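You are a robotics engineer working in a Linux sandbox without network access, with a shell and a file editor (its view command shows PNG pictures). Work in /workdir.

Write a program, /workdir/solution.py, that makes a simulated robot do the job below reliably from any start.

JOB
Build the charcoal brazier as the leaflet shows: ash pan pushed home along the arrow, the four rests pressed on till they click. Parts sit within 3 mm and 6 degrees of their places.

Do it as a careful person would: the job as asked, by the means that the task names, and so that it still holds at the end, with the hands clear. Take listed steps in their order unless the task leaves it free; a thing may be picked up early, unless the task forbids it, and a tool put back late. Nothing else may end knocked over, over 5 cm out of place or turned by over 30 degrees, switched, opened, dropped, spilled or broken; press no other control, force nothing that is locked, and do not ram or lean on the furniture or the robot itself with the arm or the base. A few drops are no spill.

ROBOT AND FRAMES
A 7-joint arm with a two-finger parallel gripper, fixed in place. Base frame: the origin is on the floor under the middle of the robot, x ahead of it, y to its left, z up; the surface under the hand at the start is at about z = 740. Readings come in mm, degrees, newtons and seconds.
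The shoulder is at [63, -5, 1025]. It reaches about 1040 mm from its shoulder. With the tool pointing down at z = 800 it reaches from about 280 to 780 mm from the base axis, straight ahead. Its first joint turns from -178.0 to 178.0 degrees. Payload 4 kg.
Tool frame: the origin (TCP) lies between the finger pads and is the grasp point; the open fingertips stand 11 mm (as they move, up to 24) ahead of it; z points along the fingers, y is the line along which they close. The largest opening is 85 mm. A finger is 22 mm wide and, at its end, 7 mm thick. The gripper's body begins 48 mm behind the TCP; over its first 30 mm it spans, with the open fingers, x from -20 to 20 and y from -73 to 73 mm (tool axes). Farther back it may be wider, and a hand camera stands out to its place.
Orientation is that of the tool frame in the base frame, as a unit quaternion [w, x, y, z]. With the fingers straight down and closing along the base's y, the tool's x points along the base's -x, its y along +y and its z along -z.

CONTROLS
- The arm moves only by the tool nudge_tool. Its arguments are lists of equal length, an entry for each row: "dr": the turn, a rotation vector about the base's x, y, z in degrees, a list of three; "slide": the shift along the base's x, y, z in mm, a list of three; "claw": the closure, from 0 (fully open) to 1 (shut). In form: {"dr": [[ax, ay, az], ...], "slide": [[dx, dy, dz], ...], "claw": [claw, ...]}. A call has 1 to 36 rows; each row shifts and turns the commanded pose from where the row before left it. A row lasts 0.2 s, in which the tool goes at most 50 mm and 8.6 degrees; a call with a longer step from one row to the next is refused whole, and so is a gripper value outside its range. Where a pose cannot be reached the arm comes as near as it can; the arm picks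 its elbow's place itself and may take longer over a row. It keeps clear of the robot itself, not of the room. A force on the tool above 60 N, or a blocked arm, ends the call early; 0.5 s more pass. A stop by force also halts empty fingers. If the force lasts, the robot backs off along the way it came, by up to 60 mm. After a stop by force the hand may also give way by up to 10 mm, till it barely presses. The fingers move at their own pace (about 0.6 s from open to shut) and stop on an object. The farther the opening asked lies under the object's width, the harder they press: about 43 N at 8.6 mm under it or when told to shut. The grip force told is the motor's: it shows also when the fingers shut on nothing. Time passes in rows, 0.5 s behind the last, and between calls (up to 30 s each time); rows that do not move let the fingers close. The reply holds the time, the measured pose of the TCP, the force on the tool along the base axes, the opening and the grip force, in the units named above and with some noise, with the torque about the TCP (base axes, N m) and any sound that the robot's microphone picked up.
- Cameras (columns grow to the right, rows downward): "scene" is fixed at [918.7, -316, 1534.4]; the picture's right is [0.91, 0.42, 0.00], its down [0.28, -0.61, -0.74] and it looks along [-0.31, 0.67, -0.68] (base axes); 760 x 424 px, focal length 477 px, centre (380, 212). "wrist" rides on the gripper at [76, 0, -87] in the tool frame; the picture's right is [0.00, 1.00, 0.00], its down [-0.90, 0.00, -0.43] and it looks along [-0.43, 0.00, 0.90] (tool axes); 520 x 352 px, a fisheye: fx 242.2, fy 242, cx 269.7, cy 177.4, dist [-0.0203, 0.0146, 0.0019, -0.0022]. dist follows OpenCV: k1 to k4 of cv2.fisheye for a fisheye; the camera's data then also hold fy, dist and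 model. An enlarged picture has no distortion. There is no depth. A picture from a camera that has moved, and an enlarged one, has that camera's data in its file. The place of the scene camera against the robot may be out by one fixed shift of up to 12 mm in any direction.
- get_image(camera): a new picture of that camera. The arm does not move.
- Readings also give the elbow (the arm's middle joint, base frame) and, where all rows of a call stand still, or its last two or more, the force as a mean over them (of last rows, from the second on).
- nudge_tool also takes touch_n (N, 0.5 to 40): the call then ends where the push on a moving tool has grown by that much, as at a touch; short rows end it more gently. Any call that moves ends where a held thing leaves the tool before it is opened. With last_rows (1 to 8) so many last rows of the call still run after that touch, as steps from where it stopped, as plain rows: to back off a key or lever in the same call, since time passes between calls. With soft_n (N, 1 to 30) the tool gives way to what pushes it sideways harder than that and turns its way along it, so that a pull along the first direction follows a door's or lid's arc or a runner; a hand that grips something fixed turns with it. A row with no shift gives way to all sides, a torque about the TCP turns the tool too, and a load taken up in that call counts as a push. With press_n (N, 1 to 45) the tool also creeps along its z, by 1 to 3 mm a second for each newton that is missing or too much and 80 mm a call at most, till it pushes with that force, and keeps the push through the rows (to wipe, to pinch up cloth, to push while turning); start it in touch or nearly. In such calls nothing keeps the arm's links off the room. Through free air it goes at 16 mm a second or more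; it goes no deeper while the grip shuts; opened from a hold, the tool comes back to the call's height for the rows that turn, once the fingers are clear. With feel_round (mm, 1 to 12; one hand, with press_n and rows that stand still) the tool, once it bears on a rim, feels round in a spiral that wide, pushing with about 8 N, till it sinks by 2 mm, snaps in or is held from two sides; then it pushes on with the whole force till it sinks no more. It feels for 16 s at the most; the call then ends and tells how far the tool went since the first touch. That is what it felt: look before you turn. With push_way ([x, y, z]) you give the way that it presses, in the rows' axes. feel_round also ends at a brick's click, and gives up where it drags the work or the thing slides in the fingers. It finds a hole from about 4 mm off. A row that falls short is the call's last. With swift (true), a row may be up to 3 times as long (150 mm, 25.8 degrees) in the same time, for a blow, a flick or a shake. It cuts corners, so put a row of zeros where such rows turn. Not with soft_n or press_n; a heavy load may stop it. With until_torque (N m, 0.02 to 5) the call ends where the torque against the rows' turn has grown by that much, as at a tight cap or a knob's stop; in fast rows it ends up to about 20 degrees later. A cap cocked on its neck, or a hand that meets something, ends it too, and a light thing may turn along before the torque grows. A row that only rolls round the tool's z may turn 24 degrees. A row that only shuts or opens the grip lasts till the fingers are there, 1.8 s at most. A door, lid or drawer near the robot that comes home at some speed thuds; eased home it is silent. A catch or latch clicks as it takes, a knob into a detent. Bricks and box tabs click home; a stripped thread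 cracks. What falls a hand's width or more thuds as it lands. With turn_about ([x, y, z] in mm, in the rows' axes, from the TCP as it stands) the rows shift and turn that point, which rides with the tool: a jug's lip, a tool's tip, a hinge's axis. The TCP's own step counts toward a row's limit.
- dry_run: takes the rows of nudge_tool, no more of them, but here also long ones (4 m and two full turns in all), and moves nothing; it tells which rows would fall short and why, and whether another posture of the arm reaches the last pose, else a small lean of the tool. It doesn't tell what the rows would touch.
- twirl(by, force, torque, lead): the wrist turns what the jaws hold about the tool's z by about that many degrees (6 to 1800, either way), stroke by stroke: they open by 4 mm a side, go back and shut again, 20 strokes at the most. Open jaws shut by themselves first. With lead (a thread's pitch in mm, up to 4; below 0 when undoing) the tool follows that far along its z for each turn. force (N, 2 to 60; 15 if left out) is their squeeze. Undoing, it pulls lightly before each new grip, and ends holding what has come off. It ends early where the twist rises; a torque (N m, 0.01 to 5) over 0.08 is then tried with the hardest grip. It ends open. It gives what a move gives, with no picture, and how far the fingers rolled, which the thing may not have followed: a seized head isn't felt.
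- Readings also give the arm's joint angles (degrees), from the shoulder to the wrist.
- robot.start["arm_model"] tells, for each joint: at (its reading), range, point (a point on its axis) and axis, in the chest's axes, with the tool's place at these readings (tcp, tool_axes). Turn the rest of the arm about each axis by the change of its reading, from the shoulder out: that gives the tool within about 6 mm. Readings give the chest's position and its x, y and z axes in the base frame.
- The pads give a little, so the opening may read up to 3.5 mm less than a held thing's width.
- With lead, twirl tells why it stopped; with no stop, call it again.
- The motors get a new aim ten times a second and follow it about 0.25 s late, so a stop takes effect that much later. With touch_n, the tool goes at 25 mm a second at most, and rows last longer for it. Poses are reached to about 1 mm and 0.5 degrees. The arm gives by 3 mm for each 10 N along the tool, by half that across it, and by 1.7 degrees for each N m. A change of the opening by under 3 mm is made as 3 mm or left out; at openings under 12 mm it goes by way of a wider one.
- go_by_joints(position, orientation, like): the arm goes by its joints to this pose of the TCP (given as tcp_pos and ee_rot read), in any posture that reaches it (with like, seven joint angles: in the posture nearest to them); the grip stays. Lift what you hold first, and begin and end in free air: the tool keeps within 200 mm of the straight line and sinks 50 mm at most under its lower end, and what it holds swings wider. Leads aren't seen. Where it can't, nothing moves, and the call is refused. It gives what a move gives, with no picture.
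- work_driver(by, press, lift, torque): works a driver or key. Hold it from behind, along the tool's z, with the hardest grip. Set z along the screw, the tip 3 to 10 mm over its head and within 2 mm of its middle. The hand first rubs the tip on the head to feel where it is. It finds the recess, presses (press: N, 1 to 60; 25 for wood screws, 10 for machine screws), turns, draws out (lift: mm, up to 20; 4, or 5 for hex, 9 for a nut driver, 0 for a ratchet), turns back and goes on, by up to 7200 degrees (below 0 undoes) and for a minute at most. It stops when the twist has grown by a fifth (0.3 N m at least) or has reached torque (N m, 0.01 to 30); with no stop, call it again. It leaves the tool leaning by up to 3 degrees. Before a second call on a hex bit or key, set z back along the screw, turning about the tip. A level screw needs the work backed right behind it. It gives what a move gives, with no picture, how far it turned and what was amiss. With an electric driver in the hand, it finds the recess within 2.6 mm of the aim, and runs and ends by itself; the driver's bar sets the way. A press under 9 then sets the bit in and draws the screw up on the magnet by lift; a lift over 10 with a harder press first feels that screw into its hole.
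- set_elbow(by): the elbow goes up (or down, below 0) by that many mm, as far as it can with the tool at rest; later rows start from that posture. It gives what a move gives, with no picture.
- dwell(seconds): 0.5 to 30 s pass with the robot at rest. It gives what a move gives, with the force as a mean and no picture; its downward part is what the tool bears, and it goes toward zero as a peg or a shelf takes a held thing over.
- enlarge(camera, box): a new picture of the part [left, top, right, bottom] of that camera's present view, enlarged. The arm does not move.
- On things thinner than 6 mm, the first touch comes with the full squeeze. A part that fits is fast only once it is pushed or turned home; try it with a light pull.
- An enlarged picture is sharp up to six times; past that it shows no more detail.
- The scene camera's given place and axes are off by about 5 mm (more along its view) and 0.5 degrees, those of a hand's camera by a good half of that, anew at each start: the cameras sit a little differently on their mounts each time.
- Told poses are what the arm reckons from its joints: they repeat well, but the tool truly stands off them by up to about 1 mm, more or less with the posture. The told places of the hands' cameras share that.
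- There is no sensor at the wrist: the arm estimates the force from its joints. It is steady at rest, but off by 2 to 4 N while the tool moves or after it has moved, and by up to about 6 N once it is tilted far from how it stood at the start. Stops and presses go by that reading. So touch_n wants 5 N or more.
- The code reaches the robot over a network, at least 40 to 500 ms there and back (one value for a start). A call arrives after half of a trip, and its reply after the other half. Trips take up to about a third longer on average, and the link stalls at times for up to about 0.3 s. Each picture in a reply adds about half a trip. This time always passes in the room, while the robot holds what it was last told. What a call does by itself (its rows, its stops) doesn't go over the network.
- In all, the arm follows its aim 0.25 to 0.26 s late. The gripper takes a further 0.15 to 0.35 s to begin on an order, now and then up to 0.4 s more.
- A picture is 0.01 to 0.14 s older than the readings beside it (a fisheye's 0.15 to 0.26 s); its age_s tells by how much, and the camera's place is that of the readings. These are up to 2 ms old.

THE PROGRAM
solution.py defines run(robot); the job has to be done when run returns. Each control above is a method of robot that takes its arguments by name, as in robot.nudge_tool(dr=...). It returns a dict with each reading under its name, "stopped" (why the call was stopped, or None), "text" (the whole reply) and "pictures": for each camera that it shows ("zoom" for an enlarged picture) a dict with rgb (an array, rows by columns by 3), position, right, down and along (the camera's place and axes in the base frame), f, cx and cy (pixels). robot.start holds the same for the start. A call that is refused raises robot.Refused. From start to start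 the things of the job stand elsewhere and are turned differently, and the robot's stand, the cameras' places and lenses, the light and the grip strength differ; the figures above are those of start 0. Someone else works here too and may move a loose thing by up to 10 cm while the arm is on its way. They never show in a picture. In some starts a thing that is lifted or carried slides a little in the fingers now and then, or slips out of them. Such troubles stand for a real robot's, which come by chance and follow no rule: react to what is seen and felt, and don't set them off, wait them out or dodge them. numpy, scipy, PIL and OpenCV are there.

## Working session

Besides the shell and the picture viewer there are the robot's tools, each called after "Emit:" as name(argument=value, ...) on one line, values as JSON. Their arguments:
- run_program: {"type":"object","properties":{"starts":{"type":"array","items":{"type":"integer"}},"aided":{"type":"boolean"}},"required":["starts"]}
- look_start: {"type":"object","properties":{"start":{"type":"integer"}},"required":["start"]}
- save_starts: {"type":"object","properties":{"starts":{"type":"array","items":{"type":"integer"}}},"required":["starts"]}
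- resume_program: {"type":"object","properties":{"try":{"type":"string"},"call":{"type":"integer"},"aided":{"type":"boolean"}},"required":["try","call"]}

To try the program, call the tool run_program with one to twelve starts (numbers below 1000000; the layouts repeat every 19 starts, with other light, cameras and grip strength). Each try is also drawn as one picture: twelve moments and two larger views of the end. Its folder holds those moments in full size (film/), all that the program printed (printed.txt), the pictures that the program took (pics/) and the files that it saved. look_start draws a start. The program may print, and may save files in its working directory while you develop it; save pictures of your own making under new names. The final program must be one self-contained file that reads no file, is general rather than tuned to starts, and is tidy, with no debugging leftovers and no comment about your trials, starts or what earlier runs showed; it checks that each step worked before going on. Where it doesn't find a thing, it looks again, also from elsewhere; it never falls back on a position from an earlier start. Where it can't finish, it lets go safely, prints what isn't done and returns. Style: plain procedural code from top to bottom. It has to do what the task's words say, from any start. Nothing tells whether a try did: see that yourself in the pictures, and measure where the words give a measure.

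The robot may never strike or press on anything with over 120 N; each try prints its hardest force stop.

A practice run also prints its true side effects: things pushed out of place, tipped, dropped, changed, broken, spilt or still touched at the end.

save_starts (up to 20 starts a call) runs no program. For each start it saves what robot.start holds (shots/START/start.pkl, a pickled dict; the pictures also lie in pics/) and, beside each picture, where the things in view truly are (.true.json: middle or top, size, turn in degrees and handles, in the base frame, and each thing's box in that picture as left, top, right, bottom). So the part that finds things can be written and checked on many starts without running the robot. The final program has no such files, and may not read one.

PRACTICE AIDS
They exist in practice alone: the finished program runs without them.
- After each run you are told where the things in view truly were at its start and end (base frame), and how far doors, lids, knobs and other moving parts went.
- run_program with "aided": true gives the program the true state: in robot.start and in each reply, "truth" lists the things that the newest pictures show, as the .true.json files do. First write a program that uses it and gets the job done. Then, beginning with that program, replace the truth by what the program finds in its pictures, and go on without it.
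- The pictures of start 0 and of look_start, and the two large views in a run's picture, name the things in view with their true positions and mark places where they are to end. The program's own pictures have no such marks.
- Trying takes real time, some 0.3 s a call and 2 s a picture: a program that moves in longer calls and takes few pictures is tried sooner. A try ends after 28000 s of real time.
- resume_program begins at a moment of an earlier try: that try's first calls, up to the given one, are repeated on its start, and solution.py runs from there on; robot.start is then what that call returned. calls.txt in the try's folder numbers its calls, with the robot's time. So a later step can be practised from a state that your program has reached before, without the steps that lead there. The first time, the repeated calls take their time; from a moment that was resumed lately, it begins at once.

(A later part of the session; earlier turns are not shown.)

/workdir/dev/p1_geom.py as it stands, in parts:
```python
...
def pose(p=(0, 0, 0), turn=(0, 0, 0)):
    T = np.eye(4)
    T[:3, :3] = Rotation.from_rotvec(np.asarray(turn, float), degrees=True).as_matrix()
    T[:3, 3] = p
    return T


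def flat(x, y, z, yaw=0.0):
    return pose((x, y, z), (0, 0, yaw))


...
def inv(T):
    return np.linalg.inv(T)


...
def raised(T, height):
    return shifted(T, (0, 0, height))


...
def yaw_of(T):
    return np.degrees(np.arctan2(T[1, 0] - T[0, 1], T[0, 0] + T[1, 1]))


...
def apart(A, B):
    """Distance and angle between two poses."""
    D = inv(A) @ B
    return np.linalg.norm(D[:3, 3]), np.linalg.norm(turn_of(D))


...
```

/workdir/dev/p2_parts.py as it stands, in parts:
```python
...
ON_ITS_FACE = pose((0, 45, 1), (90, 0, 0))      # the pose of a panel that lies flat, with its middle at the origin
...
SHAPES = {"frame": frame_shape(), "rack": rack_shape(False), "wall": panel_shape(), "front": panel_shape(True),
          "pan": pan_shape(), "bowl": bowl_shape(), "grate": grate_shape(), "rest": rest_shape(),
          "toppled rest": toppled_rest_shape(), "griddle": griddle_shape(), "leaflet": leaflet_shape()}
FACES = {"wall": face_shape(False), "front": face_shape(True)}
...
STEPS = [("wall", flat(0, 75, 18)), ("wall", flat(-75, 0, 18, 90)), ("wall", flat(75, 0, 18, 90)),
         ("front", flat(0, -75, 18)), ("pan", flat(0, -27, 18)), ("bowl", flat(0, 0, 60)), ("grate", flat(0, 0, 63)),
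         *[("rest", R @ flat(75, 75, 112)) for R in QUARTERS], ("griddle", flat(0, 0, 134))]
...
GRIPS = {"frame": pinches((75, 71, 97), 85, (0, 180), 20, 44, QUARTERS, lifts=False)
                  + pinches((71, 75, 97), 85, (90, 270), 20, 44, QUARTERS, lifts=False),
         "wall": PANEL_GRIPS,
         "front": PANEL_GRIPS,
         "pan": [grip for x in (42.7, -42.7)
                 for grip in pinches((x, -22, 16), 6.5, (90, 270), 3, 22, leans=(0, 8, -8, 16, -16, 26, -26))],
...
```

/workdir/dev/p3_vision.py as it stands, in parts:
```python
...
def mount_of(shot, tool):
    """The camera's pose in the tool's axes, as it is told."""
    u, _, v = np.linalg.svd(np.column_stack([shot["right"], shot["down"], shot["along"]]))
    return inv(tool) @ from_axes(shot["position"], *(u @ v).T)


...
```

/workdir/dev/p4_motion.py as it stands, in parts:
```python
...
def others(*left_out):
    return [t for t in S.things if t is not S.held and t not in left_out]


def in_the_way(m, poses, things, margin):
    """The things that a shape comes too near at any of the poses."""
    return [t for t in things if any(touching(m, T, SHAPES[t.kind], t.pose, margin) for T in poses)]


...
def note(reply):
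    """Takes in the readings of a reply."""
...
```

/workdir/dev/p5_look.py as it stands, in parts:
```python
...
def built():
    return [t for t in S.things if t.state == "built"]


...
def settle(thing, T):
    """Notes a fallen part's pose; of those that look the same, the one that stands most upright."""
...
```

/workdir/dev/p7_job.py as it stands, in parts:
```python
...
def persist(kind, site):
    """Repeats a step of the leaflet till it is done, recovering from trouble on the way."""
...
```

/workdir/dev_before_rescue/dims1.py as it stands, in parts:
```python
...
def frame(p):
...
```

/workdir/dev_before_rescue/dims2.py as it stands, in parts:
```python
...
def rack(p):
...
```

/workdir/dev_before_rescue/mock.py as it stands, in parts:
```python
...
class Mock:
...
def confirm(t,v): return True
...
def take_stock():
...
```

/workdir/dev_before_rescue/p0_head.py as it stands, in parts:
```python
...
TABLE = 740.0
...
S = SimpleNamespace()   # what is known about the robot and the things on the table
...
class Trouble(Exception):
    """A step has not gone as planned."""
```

```bash
cd /workdir && cat dev/p7_*.py
```

```text
# ---------------------------------------------------------------- taking, holding and letting go

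def grasp(thing, grip):
    """Closes the fingers on a thing. Tells whether it has: it may have been moved since it was seen."""
    S.last_grip, kind, before = grip, thing.kind, thing.pose
    jaws(grip.opening)
    travel(thing.pose @ flat(0, 0, 50) @ grip.pose)
    view = picture(put(thing.pose, 1.3 * SHAPES["rack" if thing.state == "racked" else kind].bounds))
    if thing.state == "loose" and not spot(thing, [view], surroundings(thing, 30)):
        thing.upset = True
        seek(thing)
        return False
    if thing.state != "loose" and not confirm(thing, view):
        thing.lost = thing.pose if thing.state == "astray" else None
        raise Trouble(f"the {kind} is not where it was left")
    distance, angle = apart(before, thing.pose)
    if distance > 10 or angle > 8 or thing.kind != kind:
        return False
    aim(thing.pose @ flat(0, 0, 40) @ grip.pose)
    if feel(thing.pose @ grip.pose) > 3:
        raise Trouble(f"the fingers met something beside the {kind}")
    jaws(0)
    if not grip.width - min(3.5, 0.6 * grip.width) < S.gap < grip.width + 3:
        raise Trouble(f"the fingers have not closed on the {kind}")
    S.held, S.width, S.clicked = thing, S.gap, False
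    S.grip = S.taken = inv(grip.pose)
    return True


def gauge(view=None):
    """Measures how the held part sits in the fingers. A panel is seen edge on, so its pitch doesn't show."""
    m, T = SHAPES[S.held.kind], S.tool @ S.taken
    view = view or picture(put(T, m.bounds))
    pitch = 0.15 if S.held.kind in FACES else 1
    slight, far = (1.5, 0.7, 1.5, 1, 2 * pitch, 1), (5, 1, 6, 3, 9 * pitch ** 2, 3)
    results = [fit(m, T, [view], spread, axes=S.tool) for spread in (slight, far)]
    slid = results[1][1] > results[0][1] + 0.1
    T, share = results[slid]
    if share < (0.35 if pitch < 1 else 0.5):
        raise Trouble(f"the {S.held.kind} has slid too far in the fingers")
    S.grip = inv(S.tool) @ T
    S.taken = S.grip if slid else S.taken


def let_go():
    """Opens the fingers and takes them up and off what they held."""
    S.held = None
    jaws(S.last_grip.opening)
    move([tucked(raised(S.tool, 55))], 80)


def set_down(goal):
    """Lowers the held thing to a pose on the table or in the rack, and lets go of it where it comes to stand."""
    thing = S.held
    for aside in (0, 1.3, -1.3, 2.6, -2.6) if thing.kind in FACES else (0,):
        end = goal @ flat(0, aside, 0) @ inv(S.grip)
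        move([raised(end, 45)], 60) if aside else travel(raised(end, 45))
        short = feel(raised(end, -1))
        if short < 14:
            break
    if thing.kind == "toppled rest" and tilt_of(goal) > 80:
        thing.kind, goal = "rest", goal @ ON_ITS_SIDE
    level = abs(goal[2, 3] - TABLE) + tilt_of(goal) < 0.5
    thing.state = "racked" if thing.kind in FACES else "loose" if level else "astray"
    set_pose(thing, goal)
    thing.lost = goal if short > 14 or thing.state == "astray" else None
    let_go()


def carry(thing, plan):
    """Lifts a thing to another place on the table."""
    if grasp(thing, plan.grip):
        move([raised(S.tool, 30)], 60)
        gauge()
        set_down(plan.way[0])


def slide(thing, plan):
    """Grips a thing that is too heavy or too far away to be lifted, and slides it over the table."""
    if not grasp(thing, plan.grip):
        return
    for P in plan.way[::-1]:
        stopped = follow([P @ plan.grip.pose], 25, touch_n=28)
        if stopped or S.gap > S.width + 2.5:    # it has begun to twist out of the fingers
            break
    set_pose(thing, flat(*(S.tool @ S.grip)[:2, 3], TABLE, yaw_of(S.tool @ S.grip)))
    let_go()
    seek(thing)
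    if stopped:
        raise Trouble(f"the {thing.kind} does not slide")


def drag(thing, plan):
    """Presses the shut fingers on a fallen part and drags it along."""
    jaws(0)
    travel(raised(plan.tool, 25))
    feel(raised(plan.tool, -25), 10)
    press(12)
    way = plan.shift * min(1, 190 / np.linalg.norm(plan.shift))
    thing.lost = shifted(laid_flat(thing.kind, thing.pose), way)
    follow([shifted(S.tool, way)], 35, press_n=12, push_way=[0, 0, -1])
    lift_off()


def tip_up(panel, plan):
    """Shoves a flat panel against the rack, and raises the shoved edge by friction till the panel leans there."""
    first, *way, last = [T @ plan.shove for T in plan.shoves]
    jaws(0)
    travel(raised(first, 25))
    panel.lost = plan.poses[-1]
    if feel(raised(first, -5), 10) < 8:
        down = S.tool[2, 3] - first[2, 3] - 1
        follow([raised(T, down) for T in way], 25, touch_n=25)
        if 0 < feel(raised(plan.shoves[-1] @ flat(0, 7, 0) @ plan.shove, down), 13) < 14:
            follow([shifted(T @ plan.shove, (S.tool - last)[:3, 3]) for T in plan.arch], 30)
    lift_off()


def shift(thing, plan):
    """Moves a thing as planned, once the plan's way is free."""
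    if not make_room(plan):
        plan.act(thing, plan)


def make_room(plan):
    """Sets aside a thing that is in the way of a plan. Tells whether there was one."""
    if not plan.blockers:
        return False
    thing = plan.blockers[0]
    sweep = plan.sweep + [(SHAPES["pan"], [S.frame.pose @ P for P in PAN_WAY])] * (len(plan.sweep) == 2)
    review(thing.pose[:3, 3], thing)
    aside = plan_elsewhere(thing, lambda T: not any(touching(SHAPES[thing.kind], T, m, P, 38) for m, poses in sweep for P in poses))
    if aside.blockers:
        raise Trouble(f"the {thing.kind} can't be set aside")
    shift(thing, aside)
    return True


# ---------------------------------------------------------------- putting parts on the frame

def lookout(top):
    """A tool pose near top from which the brazier shows well past the held part."""
    m = brazier()
    points = put(S.frame.pose, m.points[::4])
    options = []
    for d in [np.zeros(3)] + [r * heading(a) for r in (90, 170) for a in range(0, 360, 45)]:
        T = tucked(shifted(top, d))
        shown = share_in_view(points, T, [(m, S.frame.pose), (SHAPES[S.held.kind], T @ S.grip)])
        options.append((min(shown, 0.25) - np.linalg.norm(d) / 2500, T))
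    return max(options, key=lambda option: option[0])[1]


def measure_frame(place):
    """Brings the held part near a place on the frame, and measures where the frame stands."""
    for _ in range(3):
        travel(lookout(overhead(S.frame.pose @ place @ inv(S.grip))))
        if confirm(S.frame, picture(put(S.frame.pose, brazier().bounds))):
            return
        seek(S.frame)
    raise Trouble("the frame can't be made out")


def line_up(place):
    """Brings the held part over a place on the frame, measuring both. Gives the tool's pose with the part there."""
    measure_frame(place)
    travel(overhead(S.frame.pose @ place @ inv(S.grip)))
    gauge()
    goal = S.frame.pose @ place @ inv(S.grip)
    entry = raised(goal, max(25, 136 - place[2, 3]))
    if strain([entry, goal]) == np.inf or in_the_way(hand_shape(round(S.gap)), [entry, goal], others(), 0):
        raise Trouble(f"the {S.held.kind} sits badly in the fingers")
    aim(entry)
    return goal


def lower_in(site):
    """Lowers a panel, the bowl, the grate or the griddle into its place. Tells whether it went all the way."""
    goal = line_up(site)
    if S.held.kind == "grate" and feel(raised(goal, 18)) < 3:   # nothing centres it, so it is measured again close up
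        view = picture(put(S.frame.pose @ flat(0, 0, 60), SHAPES["bowl"].bounds))
        gauge(view)
        confirm(S.frame, view)
        goal = S.frame.pose @ site @ inv(S.grip)
        aim(raised(goal, 18))
    return feel(raised(goal, -3)) < 7


def find_pin(site):
    """Measures the held rest and its pin in one picture. Gives the tool's pose with the rest on the pin."""
    goal = S.frame.pose @ site @ inv(S.grip)
    travel(tucked(overhead(shifted(goal, -30 * heading(bearing(goal[:3, 0]))))))
    pin = raised(S.frame.pose @ site, -site[2, 3])
    view = picture(np.vstack([put(S.tool @ S.grip, SHAPES["rest"].bounds), put(pin, 1.05 * PIN.bounds)]))
    gauge(view)
    steps = np.arange(-3, 4, 1.5)
    results = [fit(PIN, shifted(pin, d), [view], (0.7, 0.7, 0, 0, 0, 0), blinds=[(SHAPES["rest"], S.tool @ S.grip)])
               for d in box(steps, steps, (0,))]
    seen, share = max(results, key=lambda result: result[1] - 0.03 * apart(pin, result[0])[0])
    return raised(seen if share > 0.5 else pin, site[2, 3]) @ inv(S.grip)


def press_on(site):
    """Sets a rest on its pin and presses it. Tells whether it is on the pin."""
    measure_frame(site)
    goal = find_pin(site)
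    aim(raised(goal, 30))
    if 7 < feel(goal) < 19:     # it stands on the pin's tip
        press(30, feel_round=4)
    if way_left(goal)[2] > -7 and not S.clicked:
        press(34)
    return way_left(goal)[2] > -7


def push_down(rest):
    """Presses on the top of a rest that has slid in the fingers instead of clicking."""
    jaws(0)
    on_top = shifted(S.tool, put(rest.pose, (0, 0, 31)) - put(S.tool, (0, 0, fingertip(0))))
    aim(raised(on_top, 14))
    if feel(raised(on_top, -1)) < 9:
        press(45)
    move([raised(S.tool, 30)], 80)


def slide_in(site):
    """Slides the pan through the front till the fingers are near it. Tells whether it got so far."""
    if feel(line_up(PAN_WAY[0])) > 3:
        raise Trouble("something is in the pan's way")
    gauge()
    first, last = (S.frame.pose @ P @ inv(S.grip) for P in (PAN_WAY[0], PAN_WAY[-1]))
    aim(first)
    if feel(last, 9) > 4:
        move([first], 60)
        return False
    feel(raised(last, -4))
    return True


def push_home(pan, site):
    """Pushes the pan by its knob along the arrow."""
    push = next((P for P in PUSHES if push_fits(P, S.frame.pose, others(pan))), None)
    if push is None:
        raise Trouble("the pan's knob can't be reached")
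    out = (inv(S.frame.pose) @ pan.pose)[1, 3] - site[1, 3]
    start, end = (S.frame.pose @ site @ flat(0, y, 0) @ push for y in (out - 9, 3))
    jaws(0)
    travel(raised(start, 40))
    if feel(start) > 3:
        raise Trouble("something is behind the pan's knob")
    feel(end, 10)
    move([S.tool @ inv(push) @ flat(0, -12, 0) @ push], 40)
    pan.pose = S.frame.pose @ site


def sits(part, site):
    """Looks at a part that was put on the frame, and tells whether it is at its site."""
    for _ in range(3):
        view = look_from_above(put(S.frame.pose, (0, -95, 0) if part.kind == "pan" else 0.5 * site[:3, 3]), 150, 330)
        if confirm(S.frame, view):
            break
        seek(S.frame)
    spread = (2, 2, 1.5, 1, 1, 2 * bool(PERIOD[part.kind]))
    T, share = fit(SHAPES[part.kind], part.pose, [view], spread, blinds=blinds(part))
    if share > 0.35:
        part.pose = T
    distance, angle = apart(S.frame.pose @ site, T)
    return share > 0.35 and distance < {"grate": 2, "pan": 2.6}.get(part.kind, 4) + 0.4 * part.tries and angle < 5


def fetch(kind, site):
    """Takes the handiest part of a kind. Gives its site, or None if something else had to be done first."""
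    sites = alike(kind, site)
    ways = [way_to(kind, s, S.frame.pose) for s in sites]

    def effort(part, T):
        plan = best_plan(part, T, ways)
        return plan.cost if plan else np.inf

    def handy(T):
        plan = best_plan(part, shifted(T, 10 * heading(bearing(T[:3, 3] - SHOULDER))), ways)
        return plan and not plan.blockers

    def takeable(T):
        return effort(part, T) < np.inf or (kind == "wall" and effort(part, T @ UPSIDE_DOWN) < np.inf)

    parts = [t for t in S.things if t.kind == kind and t.state != "built"]
    for t in parts:
        if (kind, t.state) == ("wall", "astray") and effort(t, t.pose @ UPSIDE_DOWN) < effort(t, t.pose):
            t.pose = t.pose @ UPSIDE_DOWN
    part = min(parts, key=lambda t: min(effort(t, t.pose), 1000) - 100 * (t.state == "astray"))
    if kind == "pan":
        review(put(S.frame.pose, PAN_WAY[0][:3, 3]))
    if part.state == "loose":
        review(part.pose[:3, 3], part)
    if part.kind != kind:
        return None
    plan = best_plan(part, part.pose, ways)
    if not plan and part.state == "racked":
        raise Trouble(f"the {kind} can't be brought to the frame")
    if not plan:
        shift(part, plan_stand(part, takeable) if kind in FACES else plan_elsewhere(part, handy))
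    elif not make_room(plan) and grasp(part, plan.grip):
        move([raised(S.tool, 30)], 60)
        gauge()
        return next(s for s, way in zip(sites, ways) if way is plan.way)
    return None


def landed(kind, site):
    """A part that has fallen into its site, or a pan that only needs pushing; and that site, turned as the part is."""
    for part, turned in product(S.things, alike(kind, site)):
        if (part.kind, part.state) == (kind, "astray") and (part.upset or kind == "pan"):
            off = inv(S.frame.pose @ turned) @ part.pose
            off[1, 3] -= np.clip(off[1, 3], -75, 0) * (kind == "pan")
            if np.linalg.norm(off[:3, 3]) < 7 and np.linalg.norm(turn_of(off)) < (18 if kind == "rest" else 6):
                return part, turned
    return None, site


def install(kind, site):
    """One attempt at a step of the leaflet, or at what has to come first. Tells whether the step is done."""
    straighten()
    for thing in S.things:
        if thing.lost is not None:
            find_fallen(thing)
    if not built() and not workable(S.frame.pose):
        review(S.frame.pose[:3, 3], S.frame)
        shift(S.frame, plan_frame())
        return False
    rest = next((t for t in S.things if t.kind == "toppled rest"), None)
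    if rest and kind == "rest":
        shift(rest, plan_righting(rest, rest.pose) or plan_elsewhere(rest, lambda T: plan_righting(rest, T)))
        return False
    S.clicked = False
    part, site = landed(kind, site)
    if not part:
        site = fetch(kind, site)
        if site is None:
            return False
        seat = {"pan": slide_in, "rest": press_on}.get(kind, lower_in)
        if not any(seat(site) for _ in range(3)):
            raise Trouble(f"the {kind} does not go into its place")
        part = S.held
        part.pose, part.state = S.tool @ S.grip if kind == "pan" else S.frame.pose @ site, "astray"
        let_go()
    if kind == "pan":
        push_home(part, site)
    if kind == "rest" and not S.clicked:
        push_down(part)
    if (kind == "rest" and S.clicked) or sits(part, site):
        part.state, part.site, part.pose = "built", site, S.frame.pose @ site
    part.tries, part.upset = part.tries + 1, False
    return part.state == "built"


def recover():
    """Puts back what is held, and takes the open hand up."""
    if S.held:
        set_down(S.rack.pose @ S.held.site if S.held.kind in FACES else S.held.pose)
    elif S.last_grip and S.gap < S.last_grip.opening - 4:
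        jaws(S.last_grip.opening)
    rise()


def persist(kind, site):
    """Repeats a step of the leaflet till it is done, recovering from trouble on the way."""
    troubles = []
    for _ in range(30):
        try:
            if troubles and troubles[-1]:
                recover()
            if install(kind, site):
                return
            troubles.append(None)
        except (Trouble, S.robot.Refused) as trouble:
            print("Trying again:", trouble)
            troubles.append(trouble)
            if S.last_grip:
                S.last_grip.cost += 0.5     # another grip may do better
            if sum(map(bool, troubles)) == 10:
                raise
    raise Trouble("it did not work out")


def run(robot):
    S.robot, S.claw, S.last_grip, S.clicked = robot, 1.0, None, False
    S.things, S.frame, S.rack, S.held = [], None, None, None
    note(robot.start)
    S.lens = robot.start["pictures"]["wrist"]
    S.home, S.mount = S.tool, mount_of(S.lens, S.tool)
    try:
        take_stock()
        for kind, site in STEPS:
            persist(kind, site)
        print("The brazier is built.")
    except (Trouble, robot.Refused) as trouble:
        print(f"Stopped: {trouble}. Not done:", ", ".join(kind for kind, _ in STEPS[len(built()):]))
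    try:
        recover()
    except (Trouble, robot.Refused) as trouble:
        print("The hand could not be taken clear:", trouble)
```

```bash
cd /workdir && cat dev/mock.py dev/wrap.py dev/sab.py dev/ed.py dev/lib.py dev/mk.sh dev/lg.sh dev/sum.sh dev/resume.py
```

```text
exec(open('/workdir/dev/lib.py').read())
from lay import L
import traceback
class Refused(Exception): pass
VERB=len(sys.argv)>2
def j7_of(T): return wrap(bearing(T[:, 1]) + 90 - bearing(T[:3, 3] - WRIST * T[:3, 2] - SHOULDER))
class Mock:
    Refused=Refused
    def __init__(s,n):
        s.start=pickle.load(open(f'shots/{n}/start.pkl','rb')); note0(s.start); s.T=S.tool; s.gap=85; s.t=0; s.j7=s.start['joint angles'][6]; s.width=0; s.warn={}; s.calls=0
    def w(s,k):
        k=(S.step,k); s.warn[k]=s.warn.get(k,0)+1
    def nudge_tool(s,dr,slide,claw,touch_n=None,**k):
        assert 1<=len(dr)<=36,len(dr); s.calls+=1
        if claw[0]<1: s.gap=85*(1-claw[0])
        else: s.gap=s.width
        for a,d in zip(dr,slide):
            assert np.linalg.norm(a)<8.6 and np.linalg.norm(d)<50
            T=pose(turn=a)@s.T; T[:3,3]=s.T[:3,3]+d; s.T=T; s.t+=.2
            s.j7+=wrap(j7_of(T)-s.j7)
            if abs(s.j7)>174: s.w('j7')
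            x=T[:3,3]-WRIST*T[:3,2]-SHOULDER
            if stretch(T)==np.inf and not REACH<np.linalg.norm(x)<REACH+6: s.w('reach %s'%(np.round([np.linalg.norm(x),*polar(T)[1:3]],-1)))
            H=hand_shape(round(s.gap))
            for t in in_the_way(H,[T],others(),0):
                if not (S.step=='rest' and S.target.kind=='rest' and t.kind in('bowl','wall','front','frame') and T[2,3]<740+112+27) and not (s.width and t is S.target) and not (S.step=='pan' and t.kind=='pan') and not (S.held is S.frame and t.state=='built'): s.w('hand-'+t.kind)
            if put(T,H.skin)[:,2].min()<TABLE: s.w('hand-table')
            if S.held:
                for t in in_the_way(SHAPES[S.held.kind],[T@S.grip],others(),0):
                    if not ((touch_n or np.hypot(*d[:2])<3) and (t.state in('built','fixed') or t is S.frame)): s.w('held-'+t.kind)
        s.t+=.8
        q=Rotation.from_matrix(s.T[:3,:3]).as_quat()
        return {'tcp_pos':s.T[:3,3].copy(),'ee_rot':[q[3],*q[:3]],'finger_gap':s.gap,'joint angles':[bearing(wrist_of(s.T))]+[0]*5+[s.j7],'stopped':None,'heard':'snap','contact_force':[0,0,0]}
    def go_by_joints(s,**k): return s.nudge_tool([[0,0,0]],[[0,0,0]],[S.claw])
def note0(r): S.clicked=False; S.held=None; note(r)
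def picture(points): S.pics+=1; return None
def confirm(t,v): return True
def spot(t,v,a): return True
def gauge(view=None): S.pics+=1
def fit(m,T,*a,**k): return T,1
def sits(part,site):
    look_from_above(put(S.frame.pose, 0.5 * site[:3, 3]), 150, 330); return True
def take_stock():
    side=np.sign(S.reply["joint angles"][6]) or 1
    tr={}
    for a in L[N]: tr.setdefault(a['name'].split()[-1],[]).append(flat(*a['centre'][:2],740,a['yaw']))
    import os
    tr['leaflet']=[T for k,T in pickle.load(open(f'dev/stock_{N}.pkl','rb')) if k=='leaflet'] if os.path.exists(f'dev/stock_{N}.pkl') else [flat(900,480,740,-45)]
    survey(90*side,0)
    S.frame=add_thing('frame',tr['frame'][0],'loose'); side=np.sign(S.reply["joint angles"][6]) or 1
    for twist, height in ((115, 300), (0, 350), (-115, 300)): look_from_above(S.frame.pose[:3, 3], 140, height, twist * side)
    for k in ["bowl","griddle","pan","grate","rest","leaflet"]:
        for T in tr[k]: add_thing(k,T,'fixed' if k=='leaflet' else 'loose')
    p=np.mean([t[:3,3] for t in tr['front']+tr['wall']],0); R=flat(*p,yaw_of(tr['front'][0])); S.rack=add_thing('rack',R,'fixed')
    for slot in SLOTS: add_thing('front' if np.linalg.norm((R@slot)[:2,3]-tr['front'][0][:2,3])<15 else 'wall',R@slot,'racked').site=slot
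    S.table = ConvexHull(np.vstack([footprint(t.kind, t.pose) for t in S.things])).equations
    assert len(S.things)==15,len(S.things)
    if 'MOVE' in globals(): MOVE()
_grasp,_install,_shift,_jaws=grasp,install,shift,jaws
def grasp(t,g):
    S.target=t; S.pending=g.width; S.log.append('%s%s'%(t.kind[:4],'/%d'%g.lean if g.lean else ''))
    return _grasp(t,g)
def jaws(g):
    S.robot.width=S.pending if g==0 else 0
    if g==0: S.pending=0
    _jaws(g)
def install(k,s): S.step=k; return _install(k,s)
def shift(t,p):
    if not p.blockers: S.log.append('[%s %s %.0f %.0f°]'%('lift' if p.grip.lifts else 'SLIDE',t.kind,*apart(t.pose,p.way[0])))
    return _shift(t,p)
if __name__=='__main__':
  for N in eval(sys.argv[1]):
    S.pics=0; S.step='-'; S.log=[]; S.target=None; S.pending=0; t0=time.time(); R=Mock(N)
    try: run(R)
    except Exception: traceback.print_exc()
    print('L',N,'robot %.0fs calls %d pics %d cpu %.0fs'%(R.t,R.calls,S.pics,time.time()-t0),' '.join(S.log),R.warn or '',flush=True)


# ================================================================ DEV WRAPPER
import pickle, time, traceback
np.set_printoptions(precision=1, suppress=True, linewidth=200)
LOG = open("log.txt", "w")
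SHOTS = []
TRUTH = {"t": []}
def P(*a):
    print("%5.0f" % S.reply.get("time_s", -1), *a, file=LOG, flush=True)
def true_pose(t):
    """nearest truth entry -> error of bbox centre in base axes, yaw error, tilt"""
    return None
def terr(kind, T):
    b = put(T, SHAPES[kind].skin); c = put(T, (0, 0, 0)) ; mid = put(T, (SHAPES[kind].low + SHAPES[kind].high) / 2)
    ts = [a for a in TRUTH["t"] if a["name"].split()[-1] == kind.split()[-1]]
    if not ts: return "-"
    a = min(ts, key=lambda a: np.linalg.norm(np.subtract(a["centre"], mid)))
    return "err %s yaw %.1f truetilt %s esttilt %.1f" % (mid - a["centre"], wrap(yaw_of(T) - a["yaw"], PERIOD[kind] or 1e-3), a.get("tilt"), tilt_of(T))
class Spy:
    def __init__(s, r): s.r = r; s.Refused = r.Refused; s.start = r.start; s.n = 0
    def __getattr__(s, name):
        def call(**k):
            s.n += 1
            r = getattr(s.r, name)(**k)
            if name == "enlarge":
                TRUTH["t"] = r.get("truth") or []
                z = dict(r["pictures"]["zoom"], tool=S.tool, gap=S.gap, mount=S.mount, truth=TRUTH["t"], grip=getattr(S, "grip", None), held=S.held and S.held.kind,
                         things=[(t.kind, t.state, t.pose, t.site) for t in S.things], call=s.n)
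                z["rgb"] = cv2.imencode(".png", z["rgb"])[1]
                SHOTS.append(z)
            elif name == "go_by_joints":
                P("    #%d" % s.n, "go_by_joints", S.reply["joint angles"], "->", r["joint angles"], r["stopped"])
            elif name == "nudge_tool":
                if "out of reach" in r["text"]: P("    #%d" % s.n, "REACH", r["joint angles"], r["text"].split("out of reach")[1][:130].replace("\n", " "))
                if r["stopped"] or r.get("heard") or "touch_n" in k or "press_n" in k or VERBOSE:
                    P("    #%d" % s.n, "rows", len(k["dr"]), "tcp", np.array(r["tcp_pos"]), "F", np.array(r["contact_force"]), "gap", r["finger_gap"], "touch", k.get("touch_n"), (r["stopped"] or "")[:60], r.get("heard") or "")
            return r
        return call
VERBOSE = False
def _trace(name, after=None, before=None):
    f = globals()[name]
    def g(*a, **k):
        if before: P(name, before(*a, **k))
        try:
            r = f(*a, **k)
        except Trouble as e:
            if not getattr(e, "seen", 0): P("!!", name, "#%d" % S.robot.n, e); e.seen = 1
            raise
        if after: P("  " + name, after(r, *a, **k))
        return r
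    globals()[name] = g
_fit = fit
def fit(m, T, views, spread, axes=None, blinds=(), trim=None):
    r = _fit(m, T, views, spread, axes, blinds, trim); S.shares = (getattr(S, "shares", []) + [round(r[1], 2)])[-25:]; S.lastfit = r[0]; return r
def sh(): 
    s, S.shares = getattr(S, "shares", []), []
    return "pic%d share %s" % (len(SHOTS) - 1, s[-3:] if len(s) < 25 else max(s))
def six(D): return np.r_[D[:3, 3], turn_of(D)]
_trace("take_stock", lambda r: "\n" + "\n".join("        %s %s %s" % (t.kind, polar(t.pose)[:2], terr(t.kind, t.pose)) for t in S.things) + " mount %s" % six(inv(mount_of(S.lens, S.home)) @ S.mount))
_trace("install", before=lambda k, s: "======== %s #%d" % (k, S.robot.n))
_trace("confirm", lambda r, t, *v: "%s %s %s %s" % (t.kind, r, sh(), terr(t.kind, t.pose)))
_trace("spot", lambda r, t, v, a: "%s %s %s %s" % (t.kind, r, sh(), terr(t.kind, t.pose)))
_trace("grasp", lambda r, t, g: "%s %s gap %.1f lean %d j1-az %.0f j2 %.0f j7 %.0f F %.0f" % (t.kind, r, S.gap, g.lean, S.reply["joint angles"][0] - bearing(wrist_of(S.tool)), S.reply["joint angles"][1], S.reply["joint angles"][6], S.reply["gripper_force"]))
_trace("shift", before=lambda t, p: "#%d %s %s %s blockers %s" % (S.robot.n, t.kind, p.act.__name__, "%.0fmm %.0fdeg" % apart(t.pose, p.way[0]) if hasattr(p, "way") else getattr(p, "shift", ""), [b.kind for b in p.blockers]))
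_trace("find_fallen", lambda r, t: "%s %s %s" % (t.kind, t.state, terr(t.kind, t.pose)), lambda t: "#%d pic%d" % (S.robot.n, len(SHOTS)))
_trace("settle", lambda r, t, T: "%s %s %s at %s %s" % (t.kind, t.state, sh(), put(t.pose, SHAPES[t.kind].middle), terr(t.kind, t.pose)))
_gauge = gauge
def true_grip():
    """true pose of the held thing's middle in the tool's axes against the pose as taken"""
    k = S.held.kind; m = SHAPES[k]; mid = (m.low + m.high) / 2; T = S.tool @ S.first
    ts = [a for a in TRUTH["t"] if a["name"].split()[-1] == k.split()[-1]]
    if not ts: return ""
    a = min(ts, key=lambda a: np.linalg.norm(np.subtract(a["centre"], put(T, mid))))
    return "TRUEoff %s" % ((a["centre"] - put(T, mid)) @ S.tool[:3, :3])
def gauge(view=None):
    try: _gauge(view)
    finally: S.held and P("  gauge", sh(), "moved", six(S.grip @ inv(S.first)), terr(S.held.kind, S.tool @ S.grip), true_grip())
_grasp = grasp
def grasp(t, g):
    S.first = inv(g.pose); return _grasp(t, g)
_trace("find_pin", lambda r, site: "%s off %s" % (sh(), (r @ S.grip - S.frame.pose @ site)[:2, 3]))
_trace("feel", lambda r, *a, **k: "short %.1f" % r)
_trace("sits", lambda r, part, site: "%s %s off %s | %s" % (r, sh(), six(inv(S.frame.pose @ site) @ S.lastfit), terr(part.kind, S.lastfit)))
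for _n in ("seek", "recover", "push_home", "line_up", "set_down"): _trace(_n, before=lambda *a: "#%d" % S.robot.n)
for _n in ("move", "calibrate", "plan_elsewhere", "plan_frame", "plan_stand"): _trace(_n)
_run = run
def run(robot):
    S.reply = robot.start
    try:
        _run(Spy(robot))
    except Exception:
        traceback.print_exc(); traceback.print_exc(file=LOG)
    finally:
        P("END"); pickle.dump(SHOTS, open("shots.pkl", "wb"))

# ---- practice-only: opens the fingers in mid-carry
SAB = SimpleNamespace(rows=None, rng=np.random.default_rng(int(time.time() * 1000) % 2 ** 31), want=lambda kind: False)
_call = Spy.__getattr__
def _sab(s, name):
    f = _call(s, name)
    if name != "nudge_tool": return f
    def call(**k):
        if S.held is None: SAB.rows = None
        if SAB.rows is None or "touch_n" in k or "press_n" in k: return f(**k)
        n = len(k["dr"]); SAB.rows -= n
        if SAB.rows > 0: return f(**k)
        cut = max(1, n + SAB.rows); SAB.rows = None; m = min(n, cut + 3)
        wide = max(0, 1 - (S.width + 16) / 85)
        f(dr=k["dr"][:m], slide=k["slide"][:m], claw=[1.0] * (cut - 1) + [wide] * (m - cut + 1))
        f(dr=[[0, 0, 0]], slide=[[0, 0, 0]], claw=[wide])
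        P("SABOTAGE", S.held.kind, "#%d" % s.n)
        return f(dr=[[0, 0, 0]], slide=[[0, 0, 0]], claw=[1.0])
    return call
Spy.__getattr__ = _sab
_fetch = fetch
def fetch(kind, site):
    r = _fetch(kind, site)
    if r is not None and SAB.want(kind): SAB.rows = int(SAB.rng.integers(2, 30))
    return r
def sub(p,a,b):
    import glob
    p=glob.glob('/workdir/dev/p%s_*.py'%p)[0]; s=open(p).read(); assert s.count(a)>=1,(p,a); open(p,'w').write(s.replace(a,b))
def fn(p,name,text):
    """replace top-level function"""
    import glob,re
    p=glob.glob('/workdir/dev/p%s_*.py'%p)[0]; s=open(p).read()
    m=re.search(r'^def %s\(.*?(?=^\S|\Z)'%name,s[:],re.S|re.M); a=s.index('def %s('%name) if s.startswith('def %s('%name) else s.index('\ndef %s('%name)+1
    m=re.compile(r'\n\n\n(?=\S)|\n*\Z').search(s,a); b=m.start()
    open(p,'w').write(s[:a]+text.strip('\n')+s[b:] if text else s[:a]+s[m.end():])
import pickle,glob,sys,time,json
src=''.join(open(f).read() for f in sorted(glob.glob('/workdir/dev/p[0-9]_*.py')))
exec(compile(src,'SRC','exec'))
sys.path.insert(0,'/workdir/dev')
from mont import mont
np.set_printoptions(precision=2,suppress=True,linewidth=200)
FINGER_SOLIDS=9
SURVEYS=sorted(glob.glob('/workdir/runs/01[12]_start*/survey.pkl'),key=lambda f:int(f.split('start')[1].split('/')[0]))
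def load(f):
    n=int(f.split('start')[1].split('/')[0]); shots=pickle.load(open(f,'rb')); S.mount=mount_of(shots[0],shots[0]['tool']); V=[]; truth=[]
    for z in shots:
        S.tool=z['tool']; S.gap=z['gap']; v=view_of(z); v.rgb=z['rgb']; V.append(v)
        for t in z['truth']:
            if not any(np.linalg.norm(np.subtract(t['centre'],u['centre']))<5 for u in truth): truth.append(t)
    T={}
    for t in truth: T.setdefault(t['name'].split()[-1],[]).append(flat(*t['centre'][:2],740,t['yaw']))
    p=np.mean([t[:3,3] for t in T['front']+T['wall']],0); T['rack']=[flat(*p,yaw_of(T['front'][0]))]
    return n,V,T
def draw(m,T,v,blinds=(),im=None):
    im=v.rgb.copy() if im is None else im
    P,pull,prof=edge_profiles(m,T,v,blinds,3)
    if len(P):
        o,w=nearest_edges(prof)
        for q,oo,ww in zip(project(v,P)[0],o,w): cv2.circle(im,tuple((q*16).astype(int)),12,(0,255,0) if ww>.3 and abs(oo)<1 else (255,0,255),-1,cv2.LINE_AA,4)
    return im
def err(P,G,k): 
    D=inv(G)@P; return np.r_[P[:3,3]-G[:3,3],wrap(yaw_of(D),PERIOD[k] or 1e-3)]
def shots(run):
    Z=pickle.load(open(glob.glob('/workdir/runs/%s/shots.pkl'%run)[0],'rb'))
    if 'mount' not in Z[0]:
        S.mount=mount_of(Z[0],Z[0]['tool'])
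        for z in Z: z['mount']=S.mount
        V=[state(z) for z in Z[5:8]]; T=Z[8]['things'][0][2]
        T,_=fit(SHAPES['frame'],T,V,(3,3,0,0,0,2),trim=(3.5,3.5,3.5,.3,.3,.3)); T,sh=fit(SHAPES['frame'],T,V,(1,1,0,0,0,.5),trim=(1,1,1,.2,.2,.2))
        print('recal',run,T[:2,3],sh,S.mount[:3,3])
        for z in Z: z['mount']=S.mount
    return Z
def state(z):
    """restore the program's state at a logged picture, give its view"""
    z=dict(z,rgb=cv2.imdecode(z['rgb'],1)); S.tool,S.gap,S.mount,S.grip=z['tool'],z['gap'],z['mount'],z['grip']; S.things=[]; S.held=S.frame=S.rack=None
    for k,st,T,site in z['things']:
        t=add_thing(k,T,st); t.site=site
        if k=='frame': S.frame=t
        if k=='rack': S.rack=t
    if z['held']: S.held=min((t for t in S.things if t.kind==z['held'] and t.state!='built'),key=lambda t:np.linalg.norm((t.pose-S.tool@S.grip)[:2,3]))
    v=view_of(z); v.rgb=z['rgb']; v.truth=z['truth']; return v
_s=pickle.load(open('/workdir/shots/0/start.pkl','rb')); S.clicked=False; S.held=None; note(_s); S.lens=_s['pictures']['wrist']
def tru(v,kind,near):
    return min((a for a in v.truth if a['name'].split()[-1]==kind),key=lambda a:np.linalg.norm(np.subtract(a['centre'],near[:3])))
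def crop(im,v,p,half,K):
    u=project(v,np.array(p,float))[0]; h=half*v.f/project(v,np.array(p,float))[1]; s=K/(2*h)
    return cv2.warpAffine(im,np.array([[s,0,K/2-s*u[0]],[0,s,K/2-s*u[1]]]),(K,K),flags=cv2.INTER_CUBIC),(lambda q:(q-u)*s+K/2)
def overlay(m,T,v,half,K=520,blinds=(),c=None):
    im,f=crop(v.rgb,v,put(T,m.points.mean(0) if c is None else c),half,K); P,pull,prof=edge_profiles(m,T,v,blinds,3)
    if len(P):
        o,w=nearest_edges(prof)
        for q,oo,ww in zip(f(project(v,P)[0]),o,w): cv2.circle(im,tuple((q*16).astype(int)),20,(0,255,0) if ww>.3 and abs(oo)<1 else (255,0,255),-1,cv2.LINE_AA,4)
    return im
#!/bin/sh
# mk.sh [dev]
cd /workdir; cat dev/p[0-9]_*.py > solution.py
[ "$1" = dev ] && cat dev/wrap.py >> solution.py
python -c "import ast;ast.parse(open('solution.py').read())"
#!/bin/sh
# compact log: lg.sh RUN [from] [to]
sed -n "${2:-1},${3:-9999}p" /workdir/runs/$1/log.txt | grep -v "^        " | sed 's/truetilt/tt/; s/esttilt/et/; s/share //; s/  */ /g; s/\[ /[/g; s/ \]/]/g; s/stopped in row/STOP/; s/: the force on the tool changed.*as/ touch/' | cut -c1-170
#!/bin/sh
# sum.sh PREFIX : the unusual lines of each log
for d in /workdir/runs/$1*; do echo "== $(basename $d) $(tail -1 $d/log.txt) $(grep -c 'grasp .* True' $d/log.txt) grasps, $(grep -o ' F [0-9]*$' $d/log.txt | head -1) $(tail -1 $d/printed.txt | cut -c1-150)"
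/workdir/dev/lg.sh $(basename $d) | grep "!!\|REACH\|go_by\|sits False\|spot .* False\|confirm .* False\|toppled\|Error\|shift\|thud\|STOP.*force on\|seek" | cut -c1-${2:-130} | head -${3:-14}; done

# ---- resume helper: state from a logged picture
import glob
def restore(robot, run, i):
    z = pickle.load(open(glob.glob('/workdir/runs/%s/shots.pkl' % run)[0], 'rb'))[i]
    S.robot, S.last_grip, S.clicked = robot, None, False
    S.things, S.frame, S.rack, S.held = [], None, None, None
    note(robot.dwell(seconds=0.5)); S.claw = 1 - S.gap / 85
    S.lens = robot.get_image(camera="wrist")["pictures"]["wrist"]
    S.mount = z['mount']
    for k, st, T, site in z['things']:
        t = add_thing(k, T, st); t.site = site
        if k == 'frame': S.frame = t
        if k == 'rack': S.rack = t
    S.table = ConvexHull(np.vstack([footprint(t.kind, t.pose) for t in S.things] + [[(100, -400), (100, 750), (850, 750), (850, -400)]])).equations
def run(robot):
    S.reply = robot.start
    try:
        experiment(Spy(robot))
    except Exception:
        traceback.print_exc(); traceback.print_exc(file=LOG)
    finally:
        P("END"); pickle.dump(SHOTS, open("shots.pkl", "wb"))
```

```bash
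cd /workdir && export OMP_NUM_THREADS=1 && python - <<'E'
s=open('dev/mock.py').read()
s=s.replace("def confirm(t,v): return True","def confirm(t,*v): return True")
s=s.replace("""    if not p.blockers: S.log.append('[%s %s %.0f %.0f°]'%('lift' if p.grip.lifts else 'SLIDE',t.kind,*apart(t.pose,p.way[0])))""",
"""    if not p.blockers: S.log.append('[%s %s %.0f %.0f°]'%(p.act.__name__,t.kind,*(apart(t.pose,p.way[0]) if hasattr(p,'way') else (np.linalg.norm(getattr(p,'shift',0)),0))))""")
open('dev/mock.py','w').write(s)
E
(python dev/mock.py "range(0,19,2)" > /tmp/m0.txt 2>&1 &) ; timeout 550 python dev/mock.py "range(1,19,2)" > /tmp/m1.txt 2>&1; sleep 20; cat /tmp/m0.txt /tmp/m1.txt | cut -c1-420
```

```text
Trying again: there is no better place for the pan
The brazier is built.
L 0 robot 466s calls 241 pics 89 cpu 36s [carry griddle 75 0°] grid/36 [slide frame 25 30°] fram wall/24 wall/24 wall fron pan/8 bowl/24 grat/12 rest/12 rest/24 rest/12 rest grid/24 {('wall', 'hand-griddle'): 4, ('bowl', 'hand-bowl'): 1, ('griddle', 'hand-griddle'): 4}
The brazier is built.
L 2 robot 412s calls 208 pics 80 cpu 4s wall wall wall/12 fron pan/8 bowl grat rest/12 rest rest rest/12 grid {('bowl', 'hand-bowl'): 1, ('griddle', 'hand-griddle'): 4}
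The brazier is built.
L 4 robot 440s calls 224 pics 83 cpu 10s [slide frame 50 45°] fram/12 wall/12 wall wall/24 fron pan/8 bowl grat rest/12 rest rest rest/12 grid {('bowl', 'hand-bowl'): 1, ('griddle', 'hand-griddle'): 4}
The brazier is built.
L 6 robot 427s calls 222 pics 83 cpu 6s [slide frame 25 30°] fram wall/24 wall wall/12 fron pan/8 bowl/12 grat rest/24 rest/12 rest rest/24 grid {('-', 'j7'): 1, ('bowl', 'hand-bowl'): 1, ('griddle', 'hand-griddle'): 4}
The brazier is built.
L 8 robot 430s calls 225 pics 85 cpu 4s wall wall wall fron [carry rest 175 0°] rest/12 pan/8 bowl grat rest rest rest rest grid {('bowl', 'hand-bowl'): 1, ('griddle', 'hand-griddle'): 4}
The brazier is built.
L 10 robot 465s calls 239 pics 87 cpu 18s [carry rest 50 0°] rest [slide frame 100 0°] fram/12 wall wall wall fron pan/8 bowl grat rest rest rest rest/12 grid {('bowl', 'hand-bowl'): 1, ('griddle', 'hand-griddle'): 4}
The brazier is built.
L 12 robot 500s calls 260 pics 91 cpu 19s [slide frame 125 60°] fram/12 wall wall wall fron [carry grate 125 45°] grat/12 pan/8 [slide bowl 100 0°] bowl/36 bowl/24 grat/12 rest rest/12 rest/12 rest grid {('bowl', 'hand-bowl'): 1, ('griddle', 'hand-griddle'): 4}
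The brazier is built.
L 1 robot 453s calls 236 pics 86 cpu 5s [slide frame 25 30°] fram/12 wall/12 wall wall/24 fron pan/8 [slide bowl 75 0°] bowl/24 bowl/12 grat rest/12 rest rest rest/12 grid/12 {('bowl', 'hand-bowl'): 1, ('griddle', 'hand-griddle'): 4}
The brazier is built.
L 3 robot 448s calls 236 pics 86 cpu 7s [slide frame 50 45°] fram/24 wall/12 wall wall/12 fron pan/8 [slide bowl 25 0°] bowl/12 bowl/24 grat rest/12 rest rest rest/12 grid {('bowl', 'hand-bowl'): 1, ('griddle', 'hand-griddle'): 4}
The brazier is built.
L 5 robot 420s calls 220 pics 83 cpu 2s wall/24 wall wall fron pan/8 [slide bowl 25 0°] bowl/24 bowl/36 grat rest/12 rest/12 rest rest grid {('bowl', 'hand-bowl'): 1, ('griddle', 'hand-griddle'): 4}
The brazier is built.
L 7 robot 425s calls 221 pics 83 cpu 2s [slide frame 50 0°] fram wall wall wall fron pan/8 bowl/12 grat/12 rest rest rest rest grid/12 {('bowl', 'hand-bowl'): 1, ('griddle', 'hand-griddle'): 4}
The brazier is built.
L 9 robot 462s calls 240 pics 88 cpu 3s wall wall wall fron [carry pan 25 0°] pan [carry pan 25 45°] pan/8 pan/8 bowl grat rest rest rest rest grid {('bowl', 'hand-bowl'): 1, ('griddle', 'hand-griddle'): 4}
The brazier is built.
L 11 robot 497s calls 258 pics 91 cpu 16s [carry pan 375 0°] pan/26 [slide frame 75 45°] fram wall wall wall fron [carry pan 0 45°] pan/26 pan/26 bowl grat/24 rest rest rest/12 rest/12 grid/36 {('wall', 'hand-pan'): 7, ('bowl', 'hand-bowl'): 1, ('griddle', 'hand-griddle'): 4}
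The brazier is built.
L 13 robot 422s calls 224 pics 84 cpu 2s wall wall wall fron [carry pan 0 45°] pan pan/8 bowl/12 grat rest rest rest rest grid {('bowl', 'hand-bowl'): 1, ('griddle', 'hand-griddle'): 4}
The brazier is built.
L 15 robot 460s calls 239 pics 87 cpu 29s [carry griddle 50 0°] grid/12 [slide frame 50 30°] fram/12 wall/12 wall/12 wall fron pan/8 bowl/24 grat rest/12 rest/12 rest/12 rest/12 grid/12 {('wall', 'hand-griddle'): 4, ('bowl', 'hand-bowl'): 1, ('griddle', 'hand-griddle'): 4}
The brazier is built.
L 17 robot 483s calls 256 pics 91 cpu 25s [carry rest 50 0°] rest [carry rest 25 0°] rest [slide frame 50 45°] fram wall/12 wall wall/12 fron pan/8 bowl/12 grat rest/12 rest rest rest/12 grid {('bowl', 'hand-bowl'): 1, ('griddle', 'hand-griddle'): 4}
```

```bash
cd /workdir && export OMP_NUM_THREADS=1 && tail -6 /tmp/m0.txt | cut -c1-300; cat > dev/mock2.py <<'E'
"""fallen panels lying flat: does the planner find a way?"""
import sys
_a=sys.argv[:]; sys.argv=sys.argv[:2]
exec(open('/workdir/dev/mock.py').read().split("if __name__")[0])
def find_fallen(thing):
    settle(thing, thing.lost); thing.lost=None; thing.upset=True
def press(*a,**k): pass
_feel=feel
def feel(goal,force=13.,speed=25.):
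    r=_feel(goal,force,speed)
    return 5 if getattr(S,'tipping',0) else r
_tip=tip_up
def tip_up(p,plan):
    S.tipping=1
    try: _tip(p,plan)
    finally: S.tipping=0
_fetch=fetch
def fetch(kind,site):
    r=_fetch(kind,site)
    if r is not None and kind in FACES and len(built())==DROP and not S.dropped:
        S.dropped=True; t=S.held; S.held=None; S.robot.gap=0
        for _ in range(500):
            u=rng.uniform(0,1); p=S.rack.pose[:3,3]*(1-u)+S.frame.pose[:3,3]*u+np.r_[rng.normal(size=2)*45,0]
            T=flat(*p[:2],TABLE,rng.uniform(0,360))@ON_ITS_FACE
            if not in_the_way(SHAPES[kind],[T,raised(T,10)],others(t),1): break
        t.lost=T; S.log.append('DROP(%.0f,%.0f,%.0f)'%(*p[:2],yaw_of(T@inv(ON_ITS_FACE))))
        raise Trouble('dropped')
    return r
STEPS0=STEPS
def run(robot):
    S.robot, S.claw, S.last_grip, S.clicked = robot, 1.0, None, False
    S.things, S.frame, S.rack, S.held = [], None, None, None
    note(robot.start); S.lens = robot.start["pictures"]["wrist"]; S.home, S.mount = S.tool, mount_of(S.lens, S.tool)
    take_stock()
    try:
        for kind, site in STEPS[:DROP+1]: persist(kind, site)
        return 'OK'
    except Trouble as e: return 'FAIL %s'%e
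import io,contextlib
if __name__=='__main__':
  for N,seed in eval(_a[1]):
    rng=np.random.default_rng(seed*100+N); DROP=int(rng.integers(4)); S.dropped=False
    for G in GRIPS.values():
        for g in G: g.cost=g.__dict__.setdefault('cost0',g.cost)
    S.pics=0; S.step='-'; S.log=[]; S.target=None; S.pending=0; t0=time.time(); R=Mock(N); out=io.StringIO()
    try:
        with contextlib.redirect_stdout(out): r=run(R)
    except Exception: traceback.print_exc(); r='CRASH'
    k=[i for i,s in enumerate(S.log) if s.startswith('DROP')]
    print('L',N,seed,'step',DROP,r,'cpu %.0fs'%(time.time()-t0),' '.join(S.log[k[0] if k else 0:]),R.warn or '',out.getvalue().count('Trying'),flush=True)
E
(timeout 500 python dev/mock2.py "[(n,0) for n in range(0,19,2)]" > /tmp/m0.txt 2>&1 &) ; timeout 500 python dev/mock2.py "[(n,0) for n in range(1,19,2)]" > /tmp/m1.txt 2>&1; sleep 20; cat /tmp/m0.txt /tmp/m1.txt | cut -c1-420
```

```text
The brazier is built.
L 8 robot 430s calls 225 pics 85 cpu 4s wall wall wall fron [carry rest 175 0°] rest/12 pan/8 bowl grat rest rest rest rest grid {('bowl', 'hand-bowl'): 1, ('griddle', 'hand-griddle'): 4}
The brazier is built.
L 10 robot 465s calls 239 pics 87 cpu 18s [carry rest 50 0°] rest [slide frame 100 0°] fram/12 wall wall wall fron pan/8 bowl grat rest rest rest rest/12 grid {('bowl', 'hand-bowl'): 1, ('griddle', 'hand-griddle'): 4}
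The brazier is built.
L 12 robot 500s calls 260 pics 91 cpu 19s [slide frame 125 60°] fram/12 wall wall wall fron [carry grate 125 45°] grat/12 pan/8 [slide bowl 100 0°] bowl/36 bowl/24 grat/12 rest rest/12 rest/12 rest grid {('bowl', 'hand-bowl'): 1, ('griddle', 'hand-griddle'): 4}
L 0 0 step 3 FAIL the front can't be stood up cpu 62s DROP(448,388,171) {('wall', 'hand-griddle'): 4} 11
L 2 0 step 3 FAIL the front can't be stood up cpu 5s DROP(379,367,96)  10
L 4 0 step 2 OK cpu 10s DROP(421,436,103) [slide bowl 175 0°] bowl/12 [drag wall 83 0°] [tip_up wall 0 0°] wall/24 {('wall', 'hand-wall'): 38, ('wall', 'hand-table'): 46} 1
L 6 0 step 1 OK cpu 2s DROP(434,494,24) wall {('-', 'j7'): 1} 1
L 8 0 step 2 FAIL the wall can't be stood up cpu 9s DROP(327,232,48)  10
L 10 0 step 3 OK cpu 21s DROP(362,329,-117) [carry pan 75 0°] pan [carry bowl 75 0°] bowl [drag front 150 0°] [carry bowl 200 0°] bowl/24 [drag front 140 0°] [tip_up front 0 0°] fron/36 {('front', 'hand-pan'): 7, ('front', 'hand-front'): 47, ('front', 'hand-table'): 84} 1
L 12 0 step 2 FAIL the wall can't be stood up cpu 20s DROP(153,492,115)  10

The brazier is built.
L 14 robot 475s calls 244 pics 89 cpu 54s [carry grate 100 45°] grat/12 [slide frame 125 30°] fram wall wall wall fron pan/8 bowl/24 grat/12 rest rest rest/12 rest/24 grid {('-', 'j7'): 1, ('bowl', 'hand-bowl'): 1, ('griddle', 'hand-griddle'): 4}
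The brazier is built.
L 16 robot 431s calls 222 pics 83 cpu 6s [slide frame 25 30°] fram/12 wall/12 wall wall/12 fron pan/8 bowl/12 grat/12 rest/12 rest/12 rest rest/12 grid/12 {('bowl', 'hand-bowl'): 1, ('griddle', 'hand-griddle'): 4}
The brazier is built.
L 18 robot 399s calls 208 pics 80 cpu 4s wall wall wall fron pan/8 bowl grat rest rest rest rest/12 grid {('bowl', 'hand-bowl'): 1, ('griddle', 'hand-griddle'): 4}
L 1 0 step 1 OK cpu 3s DROP(248,523,-32) wall  1
L 3 0 step 3 FAIL the front can't be stood up cpu 11s DROP(486,427,-132)  10
L 5 0 step 2 FAIL the wall can't be stood up cpu 17s DROP(447,117,22)  10
L 7 0 step 3 FAIL the front can't be stood up cpu 5s DROP(311,67,165)  10
L 9 0 step 1 OK cpu 1s DROP(588,-52,-91) wall  1
L 11 0 step 0 OK cpu 17s DROP(382,101,66) wall {('wall', 'hand-pan'): 7} 1
L 13 0 step 3 OK cpu 4s DROP(489,259,3) [carry bowl 225 45°] bowl [drag front 26 0°] [tip_up front 0 0°] fron/45 fron {('front', 'hand-front'): 20, ('front', 'hand-table'): 25} 2
L 15 0 step 3 FAIL the front can't be stood up cpu 48s DROP(338,623,7) {('wall', 'hand-griddle'): 4} 10
L 17 0 step 2 FAIL the wall can't be stood up cpu 26s DROP(419,409,110)  10
```

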